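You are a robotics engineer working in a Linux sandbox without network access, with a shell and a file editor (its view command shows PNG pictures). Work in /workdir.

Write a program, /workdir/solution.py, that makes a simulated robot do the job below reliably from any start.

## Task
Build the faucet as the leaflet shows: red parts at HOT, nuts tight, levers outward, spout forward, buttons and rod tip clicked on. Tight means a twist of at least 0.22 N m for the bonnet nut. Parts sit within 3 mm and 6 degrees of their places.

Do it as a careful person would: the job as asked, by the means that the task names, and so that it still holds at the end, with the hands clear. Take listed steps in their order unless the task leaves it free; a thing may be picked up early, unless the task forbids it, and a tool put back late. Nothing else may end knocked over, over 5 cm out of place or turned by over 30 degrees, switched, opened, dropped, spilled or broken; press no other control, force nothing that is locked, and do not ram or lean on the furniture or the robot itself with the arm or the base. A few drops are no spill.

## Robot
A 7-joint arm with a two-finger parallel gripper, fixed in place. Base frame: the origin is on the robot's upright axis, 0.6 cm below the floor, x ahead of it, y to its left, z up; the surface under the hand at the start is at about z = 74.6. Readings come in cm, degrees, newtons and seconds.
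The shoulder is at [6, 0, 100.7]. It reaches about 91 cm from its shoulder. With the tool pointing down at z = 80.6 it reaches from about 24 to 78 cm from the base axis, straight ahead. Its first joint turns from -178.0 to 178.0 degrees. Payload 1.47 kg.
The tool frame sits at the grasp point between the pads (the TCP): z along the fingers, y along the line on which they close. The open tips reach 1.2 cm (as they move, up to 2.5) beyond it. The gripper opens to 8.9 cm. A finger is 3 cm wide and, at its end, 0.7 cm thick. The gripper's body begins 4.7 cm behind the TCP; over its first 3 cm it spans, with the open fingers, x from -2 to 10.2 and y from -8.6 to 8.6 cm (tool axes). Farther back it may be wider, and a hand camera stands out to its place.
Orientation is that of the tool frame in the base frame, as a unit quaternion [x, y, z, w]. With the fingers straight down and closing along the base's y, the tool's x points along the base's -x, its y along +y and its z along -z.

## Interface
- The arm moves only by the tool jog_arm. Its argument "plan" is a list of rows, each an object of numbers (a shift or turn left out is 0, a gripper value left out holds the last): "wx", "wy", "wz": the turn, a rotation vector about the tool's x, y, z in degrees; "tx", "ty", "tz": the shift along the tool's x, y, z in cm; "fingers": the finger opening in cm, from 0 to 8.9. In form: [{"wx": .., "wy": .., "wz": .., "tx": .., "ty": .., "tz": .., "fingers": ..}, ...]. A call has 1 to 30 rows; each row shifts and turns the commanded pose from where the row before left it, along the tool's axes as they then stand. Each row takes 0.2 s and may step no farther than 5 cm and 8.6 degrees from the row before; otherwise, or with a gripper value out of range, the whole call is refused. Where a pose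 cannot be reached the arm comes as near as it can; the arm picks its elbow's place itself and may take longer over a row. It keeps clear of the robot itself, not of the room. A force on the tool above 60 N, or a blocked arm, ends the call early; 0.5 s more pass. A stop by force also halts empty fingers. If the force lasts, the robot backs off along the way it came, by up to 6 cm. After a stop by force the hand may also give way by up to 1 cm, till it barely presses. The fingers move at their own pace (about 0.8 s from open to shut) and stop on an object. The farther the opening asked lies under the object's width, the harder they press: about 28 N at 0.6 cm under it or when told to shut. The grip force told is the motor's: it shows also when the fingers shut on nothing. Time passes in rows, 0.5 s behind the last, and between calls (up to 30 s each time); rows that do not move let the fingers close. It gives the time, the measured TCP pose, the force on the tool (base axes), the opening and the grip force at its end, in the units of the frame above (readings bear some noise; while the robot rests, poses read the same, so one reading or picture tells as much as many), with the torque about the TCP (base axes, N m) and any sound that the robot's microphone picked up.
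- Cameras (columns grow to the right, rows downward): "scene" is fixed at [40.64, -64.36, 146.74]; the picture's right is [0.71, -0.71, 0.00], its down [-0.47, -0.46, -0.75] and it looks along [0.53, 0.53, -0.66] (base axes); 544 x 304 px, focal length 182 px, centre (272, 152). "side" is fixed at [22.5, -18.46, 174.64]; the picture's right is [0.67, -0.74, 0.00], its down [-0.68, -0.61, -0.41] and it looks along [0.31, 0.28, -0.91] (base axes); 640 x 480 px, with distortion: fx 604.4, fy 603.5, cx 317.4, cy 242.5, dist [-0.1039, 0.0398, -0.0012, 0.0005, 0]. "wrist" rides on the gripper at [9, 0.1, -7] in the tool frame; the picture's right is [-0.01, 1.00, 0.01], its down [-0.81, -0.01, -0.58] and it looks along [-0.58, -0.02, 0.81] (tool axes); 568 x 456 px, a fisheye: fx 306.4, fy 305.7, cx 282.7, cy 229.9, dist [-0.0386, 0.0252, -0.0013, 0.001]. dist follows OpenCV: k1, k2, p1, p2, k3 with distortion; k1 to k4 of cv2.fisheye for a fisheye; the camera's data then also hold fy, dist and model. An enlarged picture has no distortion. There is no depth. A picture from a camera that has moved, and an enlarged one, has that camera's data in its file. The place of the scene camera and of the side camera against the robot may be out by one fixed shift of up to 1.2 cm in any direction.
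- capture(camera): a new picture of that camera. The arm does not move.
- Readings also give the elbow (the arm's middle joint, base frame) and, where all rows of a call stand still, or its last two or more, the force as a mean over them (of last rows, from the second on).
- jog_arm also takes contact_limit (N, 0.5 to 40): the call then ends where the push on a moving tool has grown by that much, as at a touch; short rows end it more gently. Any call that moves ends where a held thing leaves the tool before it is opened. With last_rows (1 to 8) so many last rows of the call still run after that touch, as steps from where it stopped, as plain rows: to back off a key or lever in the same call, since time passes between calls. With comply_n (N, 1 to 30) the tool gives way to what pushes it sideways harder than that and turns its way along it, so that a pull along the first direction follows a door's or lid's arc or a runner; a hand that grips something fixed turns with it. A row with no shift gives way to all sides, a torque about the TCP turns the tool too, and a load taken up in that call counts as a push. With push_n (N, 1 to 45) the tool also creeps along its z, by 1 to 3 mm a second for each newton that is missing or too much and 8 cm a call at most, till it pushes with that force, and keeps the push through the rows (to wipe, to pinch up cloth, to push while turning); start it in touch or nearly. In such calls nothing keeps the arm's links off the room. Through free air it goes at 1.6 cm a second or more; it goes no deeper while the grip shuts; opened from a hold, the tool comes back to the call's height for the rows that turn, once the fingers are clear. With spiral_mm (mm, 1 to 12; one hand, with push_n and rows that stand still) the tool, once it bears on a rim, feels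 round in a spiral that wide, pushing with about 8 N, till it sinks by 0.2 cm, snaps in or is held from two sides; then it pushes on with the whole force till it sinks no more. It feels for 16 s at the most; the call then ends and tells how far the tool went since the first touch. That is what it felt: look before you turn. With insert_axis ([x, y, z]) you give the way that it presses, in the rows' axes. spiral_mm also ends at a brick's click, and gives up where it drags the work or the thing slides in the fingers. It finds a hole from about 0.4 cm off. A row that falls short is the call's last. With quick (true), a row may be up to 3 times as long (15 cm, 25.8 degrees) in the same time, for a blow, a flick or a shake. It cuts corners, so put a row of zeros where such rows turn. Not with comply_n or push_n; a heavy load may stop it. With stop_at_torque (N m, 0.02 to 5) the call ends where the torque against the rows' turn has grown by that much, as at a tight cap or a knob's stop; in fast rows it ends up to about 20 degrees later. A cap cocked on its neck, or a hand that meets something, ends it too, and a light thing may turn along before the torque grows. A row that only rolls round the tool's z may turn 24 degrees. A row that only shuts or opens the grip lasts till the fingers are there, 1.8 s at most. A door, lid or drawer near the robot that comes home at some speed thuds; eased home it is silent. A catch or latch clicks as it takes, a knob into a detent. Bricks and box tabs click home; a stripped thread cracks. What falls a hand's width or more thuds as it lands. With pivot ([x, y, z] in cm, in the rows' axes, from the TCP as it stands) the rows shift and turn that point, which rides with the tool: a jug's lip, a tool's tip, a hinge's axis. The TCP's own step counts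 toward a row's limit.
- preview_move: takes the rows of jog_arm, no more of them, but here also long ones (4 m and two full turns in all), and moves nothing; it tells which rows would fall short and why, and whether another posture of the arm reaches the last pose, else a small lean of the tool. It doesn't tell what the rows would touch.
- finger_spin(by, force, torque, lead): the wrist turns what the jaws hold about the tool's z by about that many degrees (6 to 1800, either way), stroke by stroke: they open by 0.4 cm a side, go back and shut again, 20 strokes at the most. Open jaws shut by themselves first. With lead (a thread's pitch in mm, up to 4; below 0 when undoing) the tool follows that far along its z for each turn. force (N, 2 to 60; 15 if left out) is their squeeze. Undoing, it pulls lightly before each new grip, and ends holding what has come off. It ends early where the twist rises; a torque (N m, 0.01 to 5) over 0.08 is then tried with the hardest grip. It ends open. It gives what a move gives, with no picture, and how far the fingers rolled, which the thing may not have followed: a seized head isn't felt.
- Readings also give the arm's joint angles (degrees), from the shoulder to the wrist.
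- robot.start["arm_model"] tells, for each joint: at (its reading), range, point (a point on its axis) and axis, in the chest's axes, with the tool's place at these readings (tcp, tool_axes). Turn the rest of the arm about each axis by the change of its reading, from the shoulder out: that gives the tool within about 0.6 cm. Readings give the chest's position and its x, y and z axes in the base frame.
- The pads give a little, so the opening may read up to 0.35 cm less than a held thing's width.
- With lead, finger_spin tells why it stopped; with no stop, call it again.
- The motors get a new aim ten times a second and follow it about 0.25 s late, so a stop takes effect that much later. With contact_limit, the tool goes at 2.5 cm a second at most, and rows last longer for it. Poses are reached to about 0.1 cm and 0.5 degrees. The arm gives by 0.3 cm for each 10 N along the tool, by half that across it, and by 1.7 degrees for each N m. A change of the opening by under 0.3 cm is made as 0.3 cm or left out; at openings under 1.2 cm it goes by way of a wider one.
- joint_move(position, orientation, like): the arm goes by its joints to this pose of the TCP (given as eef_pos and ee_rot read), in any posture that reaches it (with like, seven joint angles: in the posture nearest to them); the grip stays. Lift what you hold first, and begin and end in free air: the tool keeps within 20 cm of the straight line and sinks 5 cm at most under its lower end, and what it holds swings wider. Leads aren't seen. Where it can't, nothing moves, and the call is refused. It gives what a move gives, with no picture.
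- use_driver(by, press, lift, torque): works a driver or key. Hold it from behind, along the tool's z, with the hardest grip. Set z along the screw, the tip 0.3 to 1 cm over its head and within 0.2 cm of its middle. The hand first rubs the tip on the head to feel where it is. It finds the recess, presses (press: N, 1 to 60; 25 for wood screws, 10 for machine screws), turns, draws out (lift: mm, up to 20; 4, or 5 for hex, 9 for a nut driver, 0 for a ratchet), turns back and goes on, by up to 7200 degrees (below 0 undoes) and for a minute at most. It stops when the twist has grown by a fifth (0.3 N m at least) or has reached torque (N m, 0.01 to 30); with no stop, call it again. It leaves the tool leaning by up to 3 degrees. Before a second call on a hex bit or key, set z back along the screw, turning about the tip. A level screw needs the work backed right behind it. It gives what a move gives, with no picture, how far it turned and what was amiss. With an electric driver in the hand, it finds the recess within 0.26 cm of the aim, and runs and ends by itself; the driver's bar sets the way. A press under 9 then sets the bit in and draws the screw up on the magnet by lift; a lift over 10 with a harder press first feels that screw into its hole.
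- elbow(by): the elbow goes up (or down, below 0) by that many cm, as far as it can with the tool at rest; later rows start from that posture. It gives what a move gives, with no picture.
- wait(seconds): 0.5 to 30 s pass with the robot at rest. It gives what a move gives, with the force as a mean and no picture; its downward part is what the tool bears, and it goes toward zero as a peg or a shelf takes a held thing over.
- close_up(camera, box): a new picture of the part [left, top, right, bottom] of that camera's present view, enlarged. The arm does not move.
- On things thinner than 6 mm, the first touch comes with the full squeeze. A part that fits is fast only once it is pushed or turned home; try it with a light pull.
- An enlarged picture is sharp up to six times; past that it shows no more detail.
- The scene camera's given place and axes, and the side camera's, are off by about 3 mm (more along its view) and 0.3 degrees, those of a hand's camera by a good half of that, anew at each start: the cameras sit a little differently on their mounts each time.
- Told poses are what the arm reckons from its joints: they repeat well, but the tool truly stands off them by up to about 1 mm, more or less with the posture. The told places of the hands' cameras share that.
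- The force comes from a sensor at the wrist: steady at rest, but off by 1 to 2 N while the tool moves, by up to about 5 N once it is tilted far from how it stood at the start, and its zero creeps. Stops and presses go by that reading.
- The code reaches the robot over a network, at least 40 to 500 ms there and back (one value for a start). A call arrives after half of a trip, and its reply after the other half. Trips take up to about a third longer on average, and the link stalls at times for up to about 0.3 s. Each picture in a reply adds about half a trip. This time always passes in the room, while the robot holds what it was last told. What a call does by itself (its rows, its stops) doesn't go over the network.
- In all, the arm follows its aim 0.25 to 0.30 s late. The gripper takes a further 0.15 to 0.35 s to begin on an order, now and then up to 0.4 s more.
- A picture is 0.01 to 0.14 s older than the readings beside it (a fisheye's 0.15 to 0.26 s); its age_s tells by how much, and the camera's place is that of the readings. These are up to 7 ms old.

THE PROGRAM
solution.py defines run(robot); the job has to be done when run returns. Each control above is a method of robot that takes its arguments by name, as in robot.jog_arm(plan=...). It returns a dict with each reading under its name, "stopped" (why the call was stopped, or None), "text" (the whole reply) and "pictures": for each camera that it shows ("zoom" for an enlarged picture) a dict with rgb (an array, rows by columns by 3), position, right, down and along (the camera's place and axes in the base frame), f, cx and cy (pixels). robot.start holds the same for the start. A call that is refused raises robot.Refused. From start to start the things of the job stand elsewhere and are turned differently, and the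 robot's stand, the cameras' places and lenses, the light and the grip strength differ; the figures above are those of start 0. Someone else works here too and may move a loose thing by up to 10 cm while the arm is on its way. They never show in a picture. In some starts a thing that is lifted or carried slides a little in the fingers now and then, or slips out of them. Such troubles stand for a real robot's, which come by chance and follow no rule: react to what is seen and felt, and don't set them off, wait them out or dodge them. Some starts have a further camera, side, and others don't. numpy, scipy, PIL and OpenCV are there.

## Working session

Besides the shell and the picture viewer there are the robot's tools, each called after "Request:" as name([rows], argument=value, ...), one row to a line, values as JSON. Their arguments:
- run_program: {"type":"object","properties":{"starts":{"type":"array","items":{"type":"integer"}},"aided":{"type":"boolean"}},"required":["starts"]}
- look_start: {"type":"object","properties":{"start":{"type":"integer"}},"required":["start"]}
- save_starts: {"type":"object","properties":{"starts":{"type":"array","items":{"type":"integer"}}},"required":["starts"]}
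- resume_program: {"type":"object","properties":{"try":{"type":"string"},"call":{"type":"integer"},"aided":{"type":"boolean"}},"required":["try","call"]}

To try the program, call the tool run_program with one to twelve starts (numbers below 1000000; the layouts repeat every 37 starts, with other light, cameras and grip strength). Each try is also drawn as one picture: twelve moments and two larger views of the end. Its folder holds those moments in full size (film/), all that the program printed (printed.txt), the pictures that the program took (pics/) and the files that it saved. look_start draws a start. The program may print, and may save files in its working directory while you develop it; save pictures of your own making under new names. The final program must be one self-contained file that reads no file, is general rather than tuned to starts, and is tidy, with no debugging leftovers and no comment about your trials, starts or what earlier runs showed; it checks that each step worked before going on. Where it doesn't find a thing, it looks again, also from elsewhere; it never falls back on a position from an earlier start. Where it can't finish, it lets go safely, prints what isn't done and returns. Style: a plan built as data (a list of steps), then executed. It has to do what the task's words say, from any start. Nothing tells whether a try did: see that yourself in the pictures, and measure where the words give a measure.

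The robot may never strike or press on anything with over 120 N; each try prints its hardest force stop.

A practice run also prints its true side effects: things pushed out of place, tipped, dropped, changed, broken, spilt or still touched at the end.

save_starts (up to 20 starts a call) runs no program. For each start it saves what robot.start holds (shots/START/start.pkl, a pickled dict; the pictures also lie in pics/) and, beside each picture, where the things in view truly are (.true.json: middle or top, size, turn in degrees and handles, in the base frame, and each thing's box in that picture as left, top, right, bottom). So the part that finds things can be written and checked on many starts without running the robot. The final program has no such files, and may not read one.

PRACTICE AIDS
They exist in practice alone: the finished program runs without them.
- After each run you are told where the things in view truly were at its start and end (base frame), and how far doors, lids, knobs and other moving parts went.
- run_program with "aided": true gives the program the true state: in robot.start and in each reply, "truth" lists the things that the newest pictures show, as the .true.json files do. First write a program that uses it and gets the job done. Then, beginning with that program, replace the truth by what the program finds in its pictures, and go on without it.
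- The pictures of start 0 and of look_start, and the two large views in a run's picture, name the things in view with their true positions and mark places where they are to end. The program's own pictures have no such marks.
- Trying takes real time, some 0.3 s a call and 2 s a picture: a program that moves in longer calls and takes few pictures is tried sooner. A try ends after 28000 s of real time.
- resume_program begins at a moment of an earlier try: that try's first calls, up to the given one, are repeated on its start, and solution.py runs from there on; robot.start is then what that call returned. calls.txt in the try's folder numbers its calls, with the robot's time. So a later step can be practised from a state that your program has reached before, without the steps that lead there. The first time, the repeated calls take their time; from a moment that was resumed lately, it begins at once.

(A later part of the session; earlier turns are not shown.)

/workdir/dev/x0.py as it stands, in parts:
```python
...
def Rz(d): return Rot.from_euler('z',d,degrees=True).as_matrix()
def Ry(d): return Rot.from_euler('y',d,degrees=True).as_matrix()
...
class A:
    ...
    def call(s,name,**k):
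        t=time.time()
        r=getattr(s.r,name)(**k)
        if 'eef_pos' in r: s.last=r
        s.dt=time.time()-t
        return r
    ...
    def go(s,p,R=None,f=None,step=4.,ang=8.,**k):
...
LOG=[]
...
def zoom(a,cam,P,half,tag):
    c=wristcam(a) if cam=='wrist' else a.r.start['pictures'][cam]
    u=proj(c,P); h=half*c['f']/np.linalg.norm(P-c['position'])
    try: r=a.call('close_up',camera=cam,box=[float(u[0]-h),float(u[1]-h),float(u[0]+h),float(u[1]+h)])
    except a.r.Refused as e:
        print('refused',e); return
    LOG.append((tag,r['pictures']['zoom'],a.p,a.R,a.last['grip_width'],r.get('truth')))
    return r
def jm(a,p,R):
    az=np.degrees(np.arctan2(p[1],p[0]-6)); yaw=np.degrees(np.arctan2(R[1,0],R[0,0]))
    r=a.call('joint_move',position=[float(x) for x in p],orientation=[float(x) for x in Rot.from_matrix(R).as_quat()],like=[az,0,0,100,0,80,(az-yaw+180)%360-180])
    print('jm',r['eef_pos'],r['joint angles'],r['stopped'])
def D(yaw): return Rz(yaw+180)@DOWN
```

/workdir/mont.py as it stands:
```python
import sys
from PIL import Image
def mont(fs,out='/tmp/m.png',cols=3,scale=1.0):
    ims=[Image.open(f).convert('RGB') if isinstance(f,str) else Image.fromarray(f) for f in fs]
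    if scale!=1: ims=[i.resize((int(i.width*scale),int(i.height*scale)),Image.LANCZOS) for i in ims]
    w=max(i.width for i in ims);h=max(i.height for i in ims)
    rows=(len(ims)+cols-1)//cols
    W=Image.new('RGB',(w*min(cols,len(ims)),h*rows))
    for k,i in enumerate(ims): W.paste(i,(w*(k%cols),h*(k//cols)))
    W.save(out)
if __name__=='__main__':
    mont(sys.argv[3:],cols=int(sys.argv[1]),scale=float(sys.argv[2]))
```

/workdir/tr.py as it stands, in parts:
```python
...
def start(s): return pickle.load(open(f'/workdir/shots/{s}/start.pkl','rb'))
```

Request:
run_program(starts=[0], aided=true)

```text
start 0: the program crashed; ended at 198 s after 111 calls; force stops 0; side effects: fa knob is still touched; picture: runs/007_start0/film.png
truly, at the start (base frame, cm): cover plate middle [38.0, 8.5, 75.5], turned -82.0 degrees; valve seat middle [29.9, 18.7, 75.3], turned -37.0 degrees; hot cartridge middle [49.2, -2.5, 77.0], turned -77.0 degrees; faucet handle middle [60.7, 11.8, 77.8], turned 87.0 degrees; valve seat middle [42.2, 38.9, 75.3], turned -45.0 degrees; cold cartridge middle [30.3, -1.2, 77.0], turned 158.0 degrees; faucet handle middle [57.3, 25.5, 77.8], turned 98.0 degrees; spout ring middle [53.3, 40.6, 75.1], turned -180.0 degrees; spout middle [58.0, -23.7, 76.4], turned 55.0 degrees; lift rod middle [60.3, -13.9, 79.4], turned -73.0 degrees; bonnet nut middle [55.0, -11.7, 75.4], turned 31.0 degrees; hot index button middle [49.5, 35.7, 75.4], turned -88.0 degrees; bonnet nut middle [46.2, -15.9, 75.4], turned 176.0 degrees; cold index button middle [34.2, -5.5, 75.4], turned -28.0 degrees; lift rod tip middle [41.9, -7.5, 75.5], turned -19.0 degrees
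truly, at the end (base frame, cm): cover plate middle [38.0, 8.5, 75.5], turned -82.0 degrees; valve seat middle [29.9, 18.7, 75.3], turned -37.0 degrees; hot cartridge middle [49.2, -2.5, 77.0], turned -77.0 degrees; faucet handle middle [60.7, 11.8, 77.8], turned 87.0 degrees; valve seat middle [42.2, 38.8, 75.3], turned -46.0 degrees; cold cartridge middle [30.3, -1.2, 77.0], turned 158.0 degrees; faucet handle middle [57.3, 25.5, 77.8], turned 98.0 degrees; spout ring middle [53.4, 40.7, 75.1], turned 180.0 degrees; spout middle [58.0, -23.7, 76.4], turned 55.0 degrees; lift rod middle [60.3, -13.9, 79.4], turned -73.0 degrees; bonnet nut middle [55.0, -11.7, 75.4], turned 31.0 degrees; hot index button middle [49.5, 35.7, 75.4], turned -86.0 degrees; bonnet nut middle [46.2, -15.9, 75.4], turned 175.0 degrees; cold index button middle [34.2, -5.5, 75.4], turned -28.0 degrees; lift rod tip middle [51.9, -54.4, 133.6], turned 159.0 degrees
89
jm [52.4, -52.68, 132.25] [-34.9, 13.9, -27.9, 90.4, -50.8, -22.2, 104.4] None
go [ 52.38 -52.64 132.29] err [-0.02 -0.05 -0.02] [-0.23 -0.25 -0.15] F [-0.3, 0.2, -0.3] w 1.89 28.3 stop None dt 3.1 [-16.5, 110.9, -147.5, 79.0, 46.6, 30.5, 132.2]
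jm [49.6, 35.65, 97.94] [40.9, 17.6, -1.9, 92.3, 0.6, 70.0, -0.4] None
go [49.5 35.7 80.1] err [-0.07  0.08  0.16] [ 0.    0.   -0.11] F [-0.5, 0.0, -0.4] w 1.89 27.8 stop None dt 2.1 [40.1, 29.4, -0.7, 105.6, 0.5, 45.0, -0.1]
go [49.5  35.7  78.15] err [ 0.02 -0.03 -0.02] [ 0.    0.   -0.11] F [-0.6, 0.1, -0.1] w 1.89 27.8 stop None dt 1.6 [39.9, 31.7, -0.6, 106.0, 0.5, 42.3, -0.2]
go [49.5 35.7 98. ] err [-0.08  0.01 -0.02] [0.   0.   0.14] F [-0.6, 0.2, -0.7] w 3.87 0.0 stop None dt 0.9 [39.1, 17.4, 0.4, 92.6, -0.1, 70.0, 0.0]
jm [41.97, -7.39, 97.96] [-11.5, -20.3, -0.2, 135.2, 0.2, 65.1, 0.0] None
go [41.9 -7.5 82.9] err [-0.05 -0.23  0.1 ] [-0.23  0.02 -0.02] F [-0.6, 0.1, -0.2] w 4.56 0.0 stop None dt 1.1 [-11.5, -5.7, -0.5, 148.7, -0.4, 37.0, 0.1]
go [41.9 -7.5 77.9] err [-0.03  0.05 -0.07] [-0.22  0.14 -0.02] F [-0.5, -0.1, -0.3] w 4.56 0.0 stop None dt 1.2 [-11.3, 3.0, -0.4, 150.4, -0.4, 26.7, 0.5]
lift rod tip 1.59 27.5 [-0.5, -0.1, 0.0]
go [41.9 -7.5 98. ] err [-0.06 -0.01 -0.03] [ 0.14  0.22 -0.02] F [-0.9, 0.6, -0.6] w 1.59 27.8 stop None dt 2.0 [-11.0, -20.3, -0.8, 135.1, -0.2, 65.4, 0.1]
[-0.5, 0.2, -0.4] 1.59
jm [52.41, -52.64, 132.25] [-32.9, 14.0, -30.1, 90.7, -50.2, -22.3, 104.2] None
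go [ 52.38 -52.64 132.29] err [-0.06 -0.01  0.05] [-0.06 -0.13 -0.23] F [0.4, 0.3, 0.0] w 1.59 28.0 stop None dt 3.1 [-16.6, 111.0, -147.9, 79.0, 47.4, 30.6, 131.4]
Traceback (most recent call last):
  File "solution.py", line 102, in run
    jm(a,[c[0],c[1],98],D(yaw))
    ~~^^^^^^^^^^^^^^^^^^^^^^^^^
  File "solution.py", line 64, in jm
    r=a.call('joint_move',position=[float(x) for x in p],orientation=[float(x) for x in Rot.from_matrix(R).as_quat()],like=[az,0,0,100,0,80,(az-yaw+180)%360-180])
  File "solution.py", line 16, in call
    r=getattr(s.r,name)(**k)
Refused: it found no way there; nothing moved
```

```bash
cd /workdir; grep -v '^go\|^jm' runs/007_start0/printed.txt | head -20; ls runs/007_start0; python3 - <<'EOF'
import pickle
from mont import mont
L=pickle.load(open('runs/007_start0/log.pkl','rb'))
print([l[0] for l in L])
mont([l[1]['rgb'] for l in L[:6]],'/tmp/a.png',3)
mont([l[1]['rgb'] for l in L[6:]],'/tmp/m.png',4,0.58)
EOF
```

```text
valve seat 1.47 28.7 [-0.4, 0.1, -0.2]
[-0.4, 0.3, -0.5] 1.47
hot cartridge 0.81 28.0 [-0.2, 0.5, 0.0]
[-0.5, 0.4, -0.6] 0.81
bonnet nut 3.27 27.9 [-0.5, 0.7, -0.4]
[-0.5, 0.7, -0.7] 3.27
spout ring 3.33 27.9 [-0.6, 0.3, -0.1]
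[-0.7, 0.3, -0.5] 3.33
hot index button 1.89 28.4 [-0.5, 0.0, -0.3]
[-0.7, 0.2, -0.2] 1.89
lift rod tip 1.59 27.5 [-0.5, -0.1, 0.0]
[-0.5, 0.2, -0.4] 1.59
Traceback (most recent call last):
  File "solution.py", line 102, in run
    jm(a,[c[0],c[1],98],D(yaw))
    ~~^^^^^^^^^^^^^^^^^^^^^^^^^
calls.txt
film
film.png
log.pkl
pics
printed.txt
solution.py
['grip8.9', 'grip4', 'grip0', 'gripy', 'gripy2', 'gripy3', 'valve seat table', 'valve seat held', 'valve seat side', 'valve seat bottom', 'hot cartridge table', 'hot cartridge held', 'hot cartridge side', 'hot cartridge bottom', 'bonnet nut table', 'bonnet nut held', 'bonnet nut side', 'bonnet nut bottom', 'spout ring table', 'spout ring held', 'spout ring side', 'spout ring bottom', 'hot index button table', 'hot index button held', 'hot index button side', 'hot index button bottom', 'lift rod tip table', 'lift rod tip held', 'lift rod tip side', 'lift rod tip bottom']
```

View /tmp/a.png

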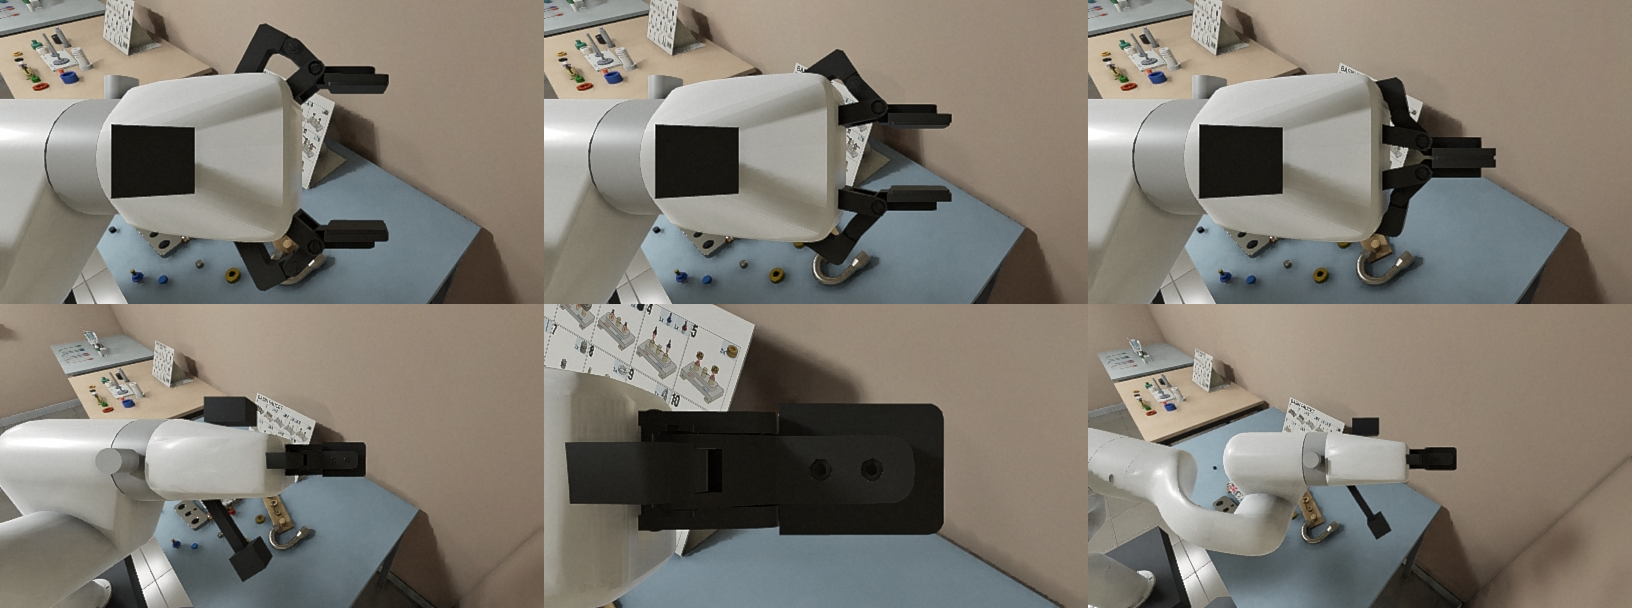

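View /tmp/m.png

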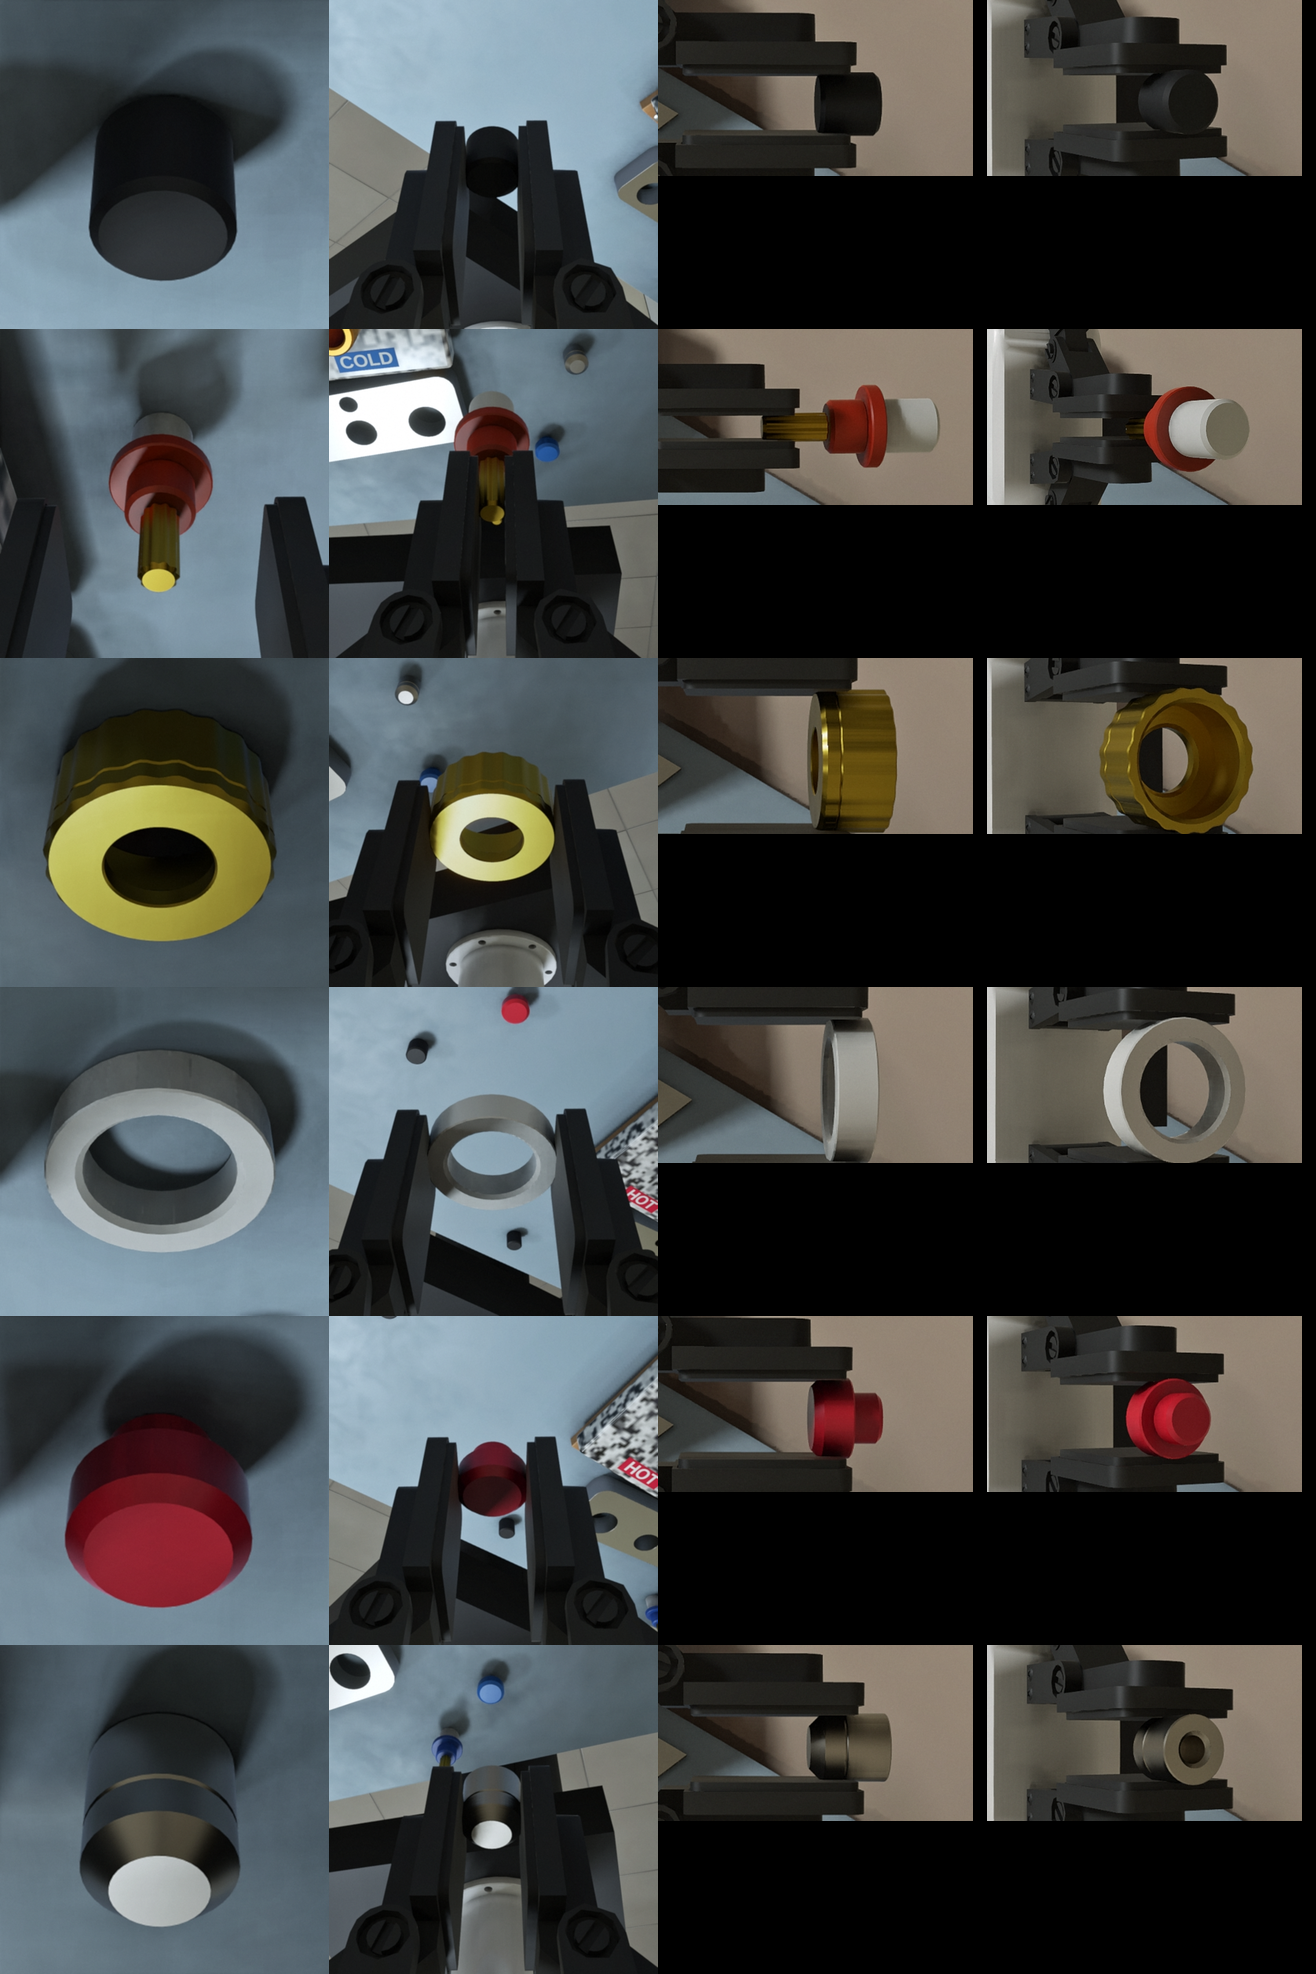

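```bash
cd /workdir; cat dev/x0.py - > solution.py <<'EOF'
def run(robot):
    a=A(robot)
    T={t['name']:t for t in robot.start['truth']}
    sc=robot.start['pictures']['scene']
    show=sc['position']+22*sc['along']
    xs=-sc['along']; zs=sc['right']; 
    Rside=np.column_stack([xs,np.cross(zs,xs),zs]); Rside=Rot.from_matrix(Rside).as_matrix()
    try:
      jm(a,[42,30,92],D(40))
      def rep(tag,r): print(tag,np.round(D(40).T@(a.p-[42,30,92]),2),np.round(np.degrees(Rot.from_matrix(D(40).T@a.R).as_rotvec()),2),r['time_s'])
      for row in [{},{'tx':.02},{'tx':.02},{'tx':.02},{'tx':.02},{'tx':.02},{},{'tx':-.1},{'tx':.1},{'tx':-.1},{'tz':1},{'tz':1},{'tz':1},{},{'tz':-3},{},{'tz':3},{'tz':-3},{'wz':.3},{'wz':.3},{'wz':-.6}]:
          rep(row,a.call('jog_arm',plan=[row]))
      for f in [8.9,5,2]:
          a.call('jog_arm',plan=[{'fingers':f}]); a.call('wait',seconds=.5)
          zoom(a,'wrist',a.p+[0,0,-1],f/2+2.2,'fingers')
      a.call('jog_arm',plan=[{'fingers':8.9}])
      B=np.array([47,10.5,80.])
      for yaw,dz,dx,tilt in [(10,9,0,0),(10,18,7,0),(100,9,0,0),(100,16,5,0),(160,9,0,0),(160,18,7,0),(60,9,0,0),(-80,9,0,0),(-80,16,5,0),(-140,9,0,0),(-140,9,0,-25)]:
          R=D(yaw)@Ry(tilt); a.go(B-R[:,2]*dz-R[:,0]*dx,R); a.call('wait',seconds=.5)
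          zoom(a,'wrist',B,7.5,'base')
      a.go(B+[0,0,22],D(-80))
      for name,half in [('cover plate',9),('faucet handle',6),('spout',8),('lift rod',5)]:
          c=np.array(T[name]['centre']); az=np.degrees(np.arctan2(c[1],c[0]-6))
          for yaw,dz,dx in [(-80,13,0),(0,16,8),(0,13,0),(80,13,-2)]:
              R=D(az+yaw); a.go(c-R[:,2]*dz-R[:,0]*dx,R); a.call('wait',seconds=.5)
              zoom(a,'wrist',c,half,name)
      t=T['faucet handle']; c=np.array(t['centre'])-2.55*Rz(t['yaw'])[:,0]; yaw=t['yaw']; z=74.6+2+2.4
      a.go([c[0],c[1],92],D(yaw)); a.go([c[0],c[1],z],D(yaw),step=2)
      r=a.call('jog_arm',plan=[{'fingers':0}]); print(r['grip_width'],r['force'])
      a.go([c[0]-10,c[1],100],D(yaw)); print(a.call('wait',seconds=1)['force'])
      jm(a,show,Rside@Rz(180))
      zoom(a,'scene',a.p+a.R[:,2]*1.5,4,'handle side')
      a.go(show-12*zs-5*sc['along'],Rside@Ry(35)@Rz(180))
      zoom(a,'scene',a.p+a.R[:,2]*3.5,3.5,'handle bottom')
    finally:
      pickle.dump(LOG,open('log.pkl','wb'))
EOF
```

```text
(no output)
```

Request:
run_program(starts=[0], aided=true)

```text
start 0: the program crashed; ended at 155 s after 120 calls; force stops 0; side effects: fa handle1 is still touched; picture: runs/008_start0/film.png
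truly, at the start (base frame, cm): cover plate middle [38.0, 8.5, 75.5], turned -82.0 degrees; valve seat middle [29.9, 18.7, 75.3], turned -37.0 degrees; hot cartridge middle [49.2, -2.5, 77.0], turned -77.0 degrees; faucet handle middle [60.7, 11.8, 77.8], turned 87.0 degrees; valve seat middle [42.2, 38.9, 75.3], turned -45.0 degrees; cold cartridge middle [30.3, -1.2, 77.0], turned 158.0 degrees; faucet handle middle [57.3, 25.5, 77.8], turned 98.0 degrees; spout ring middle [53.3, 40.6, 75.1], turned -180.0 degrees; spout middle [58.0, -23.7, 76.4], turned 55.0 degrees; lift rod middle [60.3, -13.9, 79.4], turned -73.0 degrees; bonnet nut middle [55.0, -11.7, 75.4], turned 31.0 degrees; hot index button middle [49.5, 35.7, 75.4], turned -88.0 degrees; bonnet nut middle [46.2, -15.9, 75.4], turned 176.0 degrees; cold index button middle [34.2, -5.5, 75.4], turned -28.0 degrees; lift rod tip middle [41.9, -7.5, 75.5], turned -19.0 degrees
truly, at the end (base frame, cm): cover plate middle [38.0, 8.5, 75.5], turned -82.0 degrees; valve seat middle [29.9, 18.7, 75.3], turned -37.0 degrees; hot cartridge middle [49.2, -2.5, 77.0], turned -77.0 degrees; faucet handle middle [60.7, 11.8, 77.8], turned 87.0 degrees; valve seat middle [42.2, 38.9, 75.3], turned -45.0 degrees; cold cartridge middle [30.3, -1.2, 77.0], turned 158.0 degrees; faucet handle middle [47.4, 25.5, 98.8], turned 97.0 degrees; spout ring middle [53.3, 40.6, 75.1], turned -180.0 degrees; spout middle [58.0, -23.7, 76.4], turned 55.0 degrees; lift rod middle [60.3, -13.9, 79.4], turned -73.0 degrees; bonnet nut middle [55.0, -11.7, 75.4], turned 31.0 degrees; hot index button middle [49.5, 35.7, 75.4], turned -88.0 degrees; bonnet nut middle [46.2, -15.9, 75.4], turned 176.0 degrees; cold index button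 middle [34.2, -5.5, 75.4], turned -28.0 degrees; lift rod tip middle [41.9, -7.5, 75.5], turned -19.0 degrees; leaflet middle [83.2, 13.6, 86.9], turned -86.0 degrees
.  -23.7  89.4] err [-0.33 15.12  0.36] [-1.7000e-01 -1.1000e-01 -1.2417e+02] F [-0.8, 0.3, -0.5] w 8.88 0.1 stop None dt 0.6 [-69.2, 89.8, 109.8, 104.3, -84.9, 109.3, -175.3]
refused -15.620685674510383 is not a number from 0 to 456
go [ 59.13 -22.05  89.4 ] err [ 0.01  0.01 -0.04] [ 0.1   0.05 -0.06] F [-0.7, 0.5, -0.4] w 8.88 0.0 stop None dt 2.5 [-75.3, 86.0, 105.8, 91.6, -85.2, 105.6, -37.8]
go [ 60.3 -13.9  92.4] err [ 0.   -0.07  0.  ] [ 0.01  0.16 -0.1 ] F [-0.5, 0.6, -0.6] w 8.88 0.0 stop None dt 2.4 [-69.6, 79.6, 104.8, 92.9, -78.4, 104.1, 120.6]
go [ 52.55 -11.92  95.4 ] err [-0.01 -0.   -0.02] [-0.06 -0.45 -0.01] F [-0.6, 0.1, -0.1] w 8.88 0.1 stop None dt 1.5 [-79.1, 84.6, 115.1, 109.5, -76.0, 111.3, 48.6]
refused -10.153537280282222 is not a number from 0 to 456
go [ 60.3 -13.9  92.4] err [-0.03  0.11  0.  ] [-0.06  0.47 -0.01] F [-0.6, 0.8, 0.1] w 8.88 0.0 stop None dt 0.8 [-68.2, 83.4, 108.2, 92.8, -82.0, 108.1, 41.4]
go [ 61.12 -12.08  92.4 ] err [ 0.03 -0.    0.02] [ 0.16 -0.03  0.12] F [-0.9, 0.3, -0.2] w 8.88 0.1 stop None dt 1.6 [-65.3, 85.2, 109.7, 92.1, -84.1, 109.3, -37.2]
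go [57.65 22.97 92.  ] err [ 0.03 -0.16  0.03] [0.06 0.25 0.11] F [-0.5, 0.5, -0.1] w 8.88 0.2 stop None dt 1.8 [-30.2, 82.2, 106.5, 92.2, -81.0, 106.0, -33.7]
go [57.65 22.97 79.  ] err [-0.    0.09 -0.01] [ 0.02 -0.32  0.11] F [-0.4, -0.2, -0.1] w 8.88 0.1 stop None dt 1.3 [-33.5, 91.3, 95.2, 99.3, -90.7, 95.2, -32.4]
4.29 [-0.6, 0.3, -0.1]
go [ 47.65  22.97 100.  ] err [ 0.01 -0.02  0.01] [ 0.08  0.09 -0.38] F [-0.4, 0.0, -0.9] w 4.29 27.0 stop None dt 2.1 [-35.6, 77.7, 117.2, 104.9, -69.6, 112.2, -21.2]
[-0.5, 0.2, -0.8]
Traceback (most recent call last):
  File "solution.py", line 97, in run
    jm(a,show,Rside@Rz(180))
    ~~^^^^^^^^^^^^^^^^^^^^^^
  File "solution.py", line 64, in jm
    r=a.call('joint_move',position=[float(x) for x in p],orientation=[float(x) for x in Rot.from_matrix(R).as_quat()],like=[az,0,0,100,0,80,(az-yaw+180)%360-180])
  File "solution.py", line 16, in call
    r=getattr(s.r,name)(**k)
Refused: it found no way there; nothing moved
```

```bash
cd /workdir; head -23 runs/008_start0/printed.txt; sed -n 24,60p runs/008_start0/printed.txt | sed 's/F .*dt//' | cut -c1-150; python3 - <<'EOF'
import pickle
from mont import mont
L=pickle.load(open('runs/008_start0/log.pkl','rb'))
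print([l[0] for l in L])
mont([l[1]['rgb'] for l in L],'/tmp/m.png',6,0.55)
EOF
```

```text
jm [41.96, 29.95, 91.95] [41.2, 2.8, -1.5, 121.8, 0.4, 55.6, -0.3] None
{} [-0.04 -0.01  0.01] [ 0.15 -0.07  0.12] 4.4
{'tx': 0.02} [-0.05 -0.02  0.02] [ 0.15 -0.07  0.12] 5.3
{'tx': 0.02} [ 0.09 -0.02  0.03] [ 0.15 -0.07  0.12] 6.2
{'tx': 0.02} [ 0.09 -0.02  0.02] [ 0.15 -0.07  0.12] 7.2
{'tx': 0.02} [ 0.09 -0.02  0.03] [ 0.15 -0.07  0.12] 8.1
{'tx': 0.02} [ 0.09 -0.02  0.03] [ 0.15 -0.07  0.12] 9.0
{} [ 0.09 -0.02  0.03] [ 0.15 -0.07  0.12] 9.9
{'tx': -0.1} [-0.04  0.    0.01] [ 0.15 -0.07  0.12] 10.8
{'tx': 0.1} [ 0.07 -0.02  0.02] [ 0.15 -0.07  0.12] 11.8
{'tx': -0.1} [-0.02 -0.01  0.01] [ 0.15 -0.07  0.12] 12.7
{'tz': 1} [ 0.04 -0.    1.  ] [ 0.15 -0.07  0.12] 13.6
{'tz': 1} [-0.05  0.01  1.98] [ 0.19 -0.18  0.12] 14.5
{'tz': 1} [-0.01  0.02  3.03] [ 0.19 -0.18  0.12] 15.5
{} [-0.01  0.02  3.  ] [ 0.15 -0.07  0.12] 16.4
{'tz': -3} [ 0.02  0.03 -0.05] [ 0.15 -0.07  0.12] 17.3
{} [ 0.    0.03 -0.01] [ 0.15 -0.07  0.12] 18.2
{'tz': 3} [0.05 0.03 2.94] [ 0.15 -0.07  0.12] 19.2
{'tz': -3} [-0.04  0.    0.01] [ 0.15 -0.07  0.12] 20.1
{'wz': 0.3} [-0.03  0.02  0.01] [ 0.15 -0.07  0.12] 21.0
{'wz': 0.3} [-0.03  0.02  0.01] [ 0.15 -0.07  0.59] 21.9
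{'wz': -0.6} [-0.03  0.02  0.01] [ 0.15 -0.07  0.12] 22.9
refused 466.91918533219985 is not a number from 0 to 456
go [47.  10.5 89. ] err [ 0.09 -0.03  0.01] [0.11 0.01 0.1 ]  1.2 [26.6, -2.9, -12.2, 133.7, -0.7, 49.1, 4.8]
go [40.11  9.28 98.  ] err [-0.01  0.04 -0.08] [-0.1  -0.12 -0.24]  0.8 [25.9, -23.4, -9.4, 137.4, -4.1, 65.7, 9.2]
refused -26.03080228844823 is not a number from 0 to 456
go [47.  10.5 89. ] err [0.05 0.08 0.02] [0.16 0.01 0.14]  1.7 [35.2, -3.0, -20.7, 133.6, -1.3, 49.2, -84.8]
go [47.87  5.58 96.  ] err [-0.05 -0.08  0.07] [ 0.09 -0.07 -0.02]  0.9 [31.6, -9.3, -23.1, 127.3, -4.0, 61.3, -89.3]
refused -4.499487730789269 is not a number from 0 to 456
go [47.  10.5 89. ] err [ 0.09 -0.01 -0.05] [-0.32  0.17 -0.15]  1.3 [37.1, -2.8, -22.5, 133.4, -1.8, 49.4, -144.1]
go [53.58  8.11 98.  ] err [-0.07 -0.02 -0.04] [ 0.11 -0.02  0.3 ]  0.8 [33.8, 2.0, -24.6, 112.8, 1.0, 65.3, -151.4]
refused -25.69813398606155 is not a number from 0 to 456
go [47.  10.5 89. ] err [ 0.03 -0.04  0.05] [-0.24 -0.27 -0.25]  1.8 [33.3, -3.2, -18.7, 133.8, -1.7, 49.1, -44.0]
go [47.  10.5 89. ] err [ 0.03 -0.02  0.01] [ 0.06  0.25 -0.34]  2.2 [26.9, -2.8, -12.5, 133.6, -0.7, 49.4, 95.1]
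go [46.13 15.42 96.  ] err [-0.02  0.04 -0.03] [ 0.09 -0.07 -0.1 ]  0.8 [29.5, -7.1, -8.2, 126.0, -1.1, 61.0, 102.0]
refused -5.970488600355665 is not a number from 0 to 456
go [47.  10.5 89. ] err [ 0.03 -0.08  0.09] [-0.04  0.11 -0.01]  1.3 [22.6, -3.0, -8.3, 133.6, -0.6, 49.4, 154.8]
go [44.09  8.06 88.16] err [ 0.03  0.07 -0.05] [-0.06  0.01  0.24]  0.9 [27.5, -19.7, -18.9, 159.5, 20.7, 18.9, 129.7]
go [ 47.   10.5 102. ] err [-0.17 -0.12  0.07] [ 0.18 -0.15  0.14]  1.4 [31.7, -11.6, -16.0, 120.0, -3.3, 71.0, 97.0]
go [38.   8.5 88.5] err [0.12 0.12 0.02] [ 0.29 -0.18 -0.22]  1.2 [32.9, -21.3, -18.1, 151.7, -8.3, 48.7, 86.9]
go [30.27  6.45 91.5 ] err [ 0.   -0.01  0.01] [-0.31 -0.27  0.06]  1.6 [44.0, -48.4, -27.2, 160.9, -22.3, 65.8, 19.8]
refused -64.15014455231145 is not a number from 0 to 456
go [38.   8.5 88.5] err [ 0.01 -0.03  0.02] [-0.13  0.1   0.06]  0.8 [52.2, -25.2, -37.1, 151.0, -19.4, 51.3, 15.4]
go [37.83 10.49 88.5 ] err [0.03 0.08 0.  ] [0.32 0.01 0.07]  1.5 [69.5, -30.1, -50.5, 149.7, -28.2, 53.9, -54.4]
go [57.3 25.5 90.8] err [ 0.01  0.08 -0.06] [-0.05  0.41  0.08]  2.6 [67.8, 33.3, -51.9, 95.2, 28.3, 66.1, 61.9]
go [50.14 21.94 93.8 ] err [-0.07  0.06  0.04] [ 0.19 -0.31  0.06]  1.5 [68.4, 7.8, -43.6, 115.0, 6.3, 59.2, -4.6]
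refused -23.919756723585905 is not a number from 0 to 456
go [57.3 25.5 90.8] err [ 0.04 -0.07 -0.04] [-0.14  0.09  0.17]  0.8 [60.6, 28.7, -41.5, 96.3, 20.8, 63.2, -13.7]
go [56.73 27.42 90.8 ] err [0.06 0.03 0.11] [ 0.16  0.02 -0.17]  1.5 [50.6, 25.6, -26.8, 95.6, 13.0, 61.8, -86.3]
go [ 58.  -23.7  89.4] err [-0.39 15.    0.49] [ -0.11  -0.24 -44.28]  2.6 [-69.4, 89.9, 110.0, 104.4, -84.9, 109.4, -175.3]
refused -15.622100351937519 is not a number from 0 to 456
go [ 50.72 -20.38  92.4 ] err [ 6.95 11.8  -2.64] [-1.7000e-01 -1.1000e-01 -1.2417e+02]  0.7 [-69.2, 89.8, 109.8, 104.3, -84.9, 109.3, -175.3]
refused -15.620685674510383 is not a number from 0 to 456
go [ 58.  -23.7  89.4] err [-0.33 15.12  0.36] [-1.7000e-01 -1.1000e-01 -1.2417e+02]  0.6 [-69.2, 89.8, 109.8, 104.3, -84.9, 109.3, -175.3]
refused -15.620685674510383 is not a number from 0 to 456
go [ 59.13 -22.05  89.4 ] err [ 0.01  0.01 -0.04] [ 0.1   0.05 -0.06]  2.5 [-75.3, 86.0, 105.8, 91.6, -85.2, 105.6, -37.8]
go [ 60.3 -13.9  92.4] err [ 0.   -0.07  0.  ] [ 0.01  0.16 -0.1 ]  2.4 [-69.6, 79.6, 104.8, 92.9, -78.4, 104.1, 120.6]
go [ 52.55 -11.92  95.4 ] err [-0.01 -0.   -0.02] [-0.06 -0.45 -0.01]  1.5 [-79.1, 84.6, 115.1, 109.5, -76.0, 111.3, 48.6]
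refused -10.153537280282222 is not a number from 0 to 456
go [ 60.3 -13.9  92.4] err [-0.03  0.11  0.  ] [-0.06  0.47 -0.01]  0.8 [-68.2, 83.4, 108.2, 92.8, -82.0, 108.1, 41.4]
['fingers', 'fingers', 'base', 'base', 'base', 'base', 'base', 'base', 'base', 'cover plate', 'cover plate', 'cover plate', 'faucet handle', 'faucet handle', 'faucet handle', 'spout', 'lift rod', 'lift rod', 'lift rod']
```

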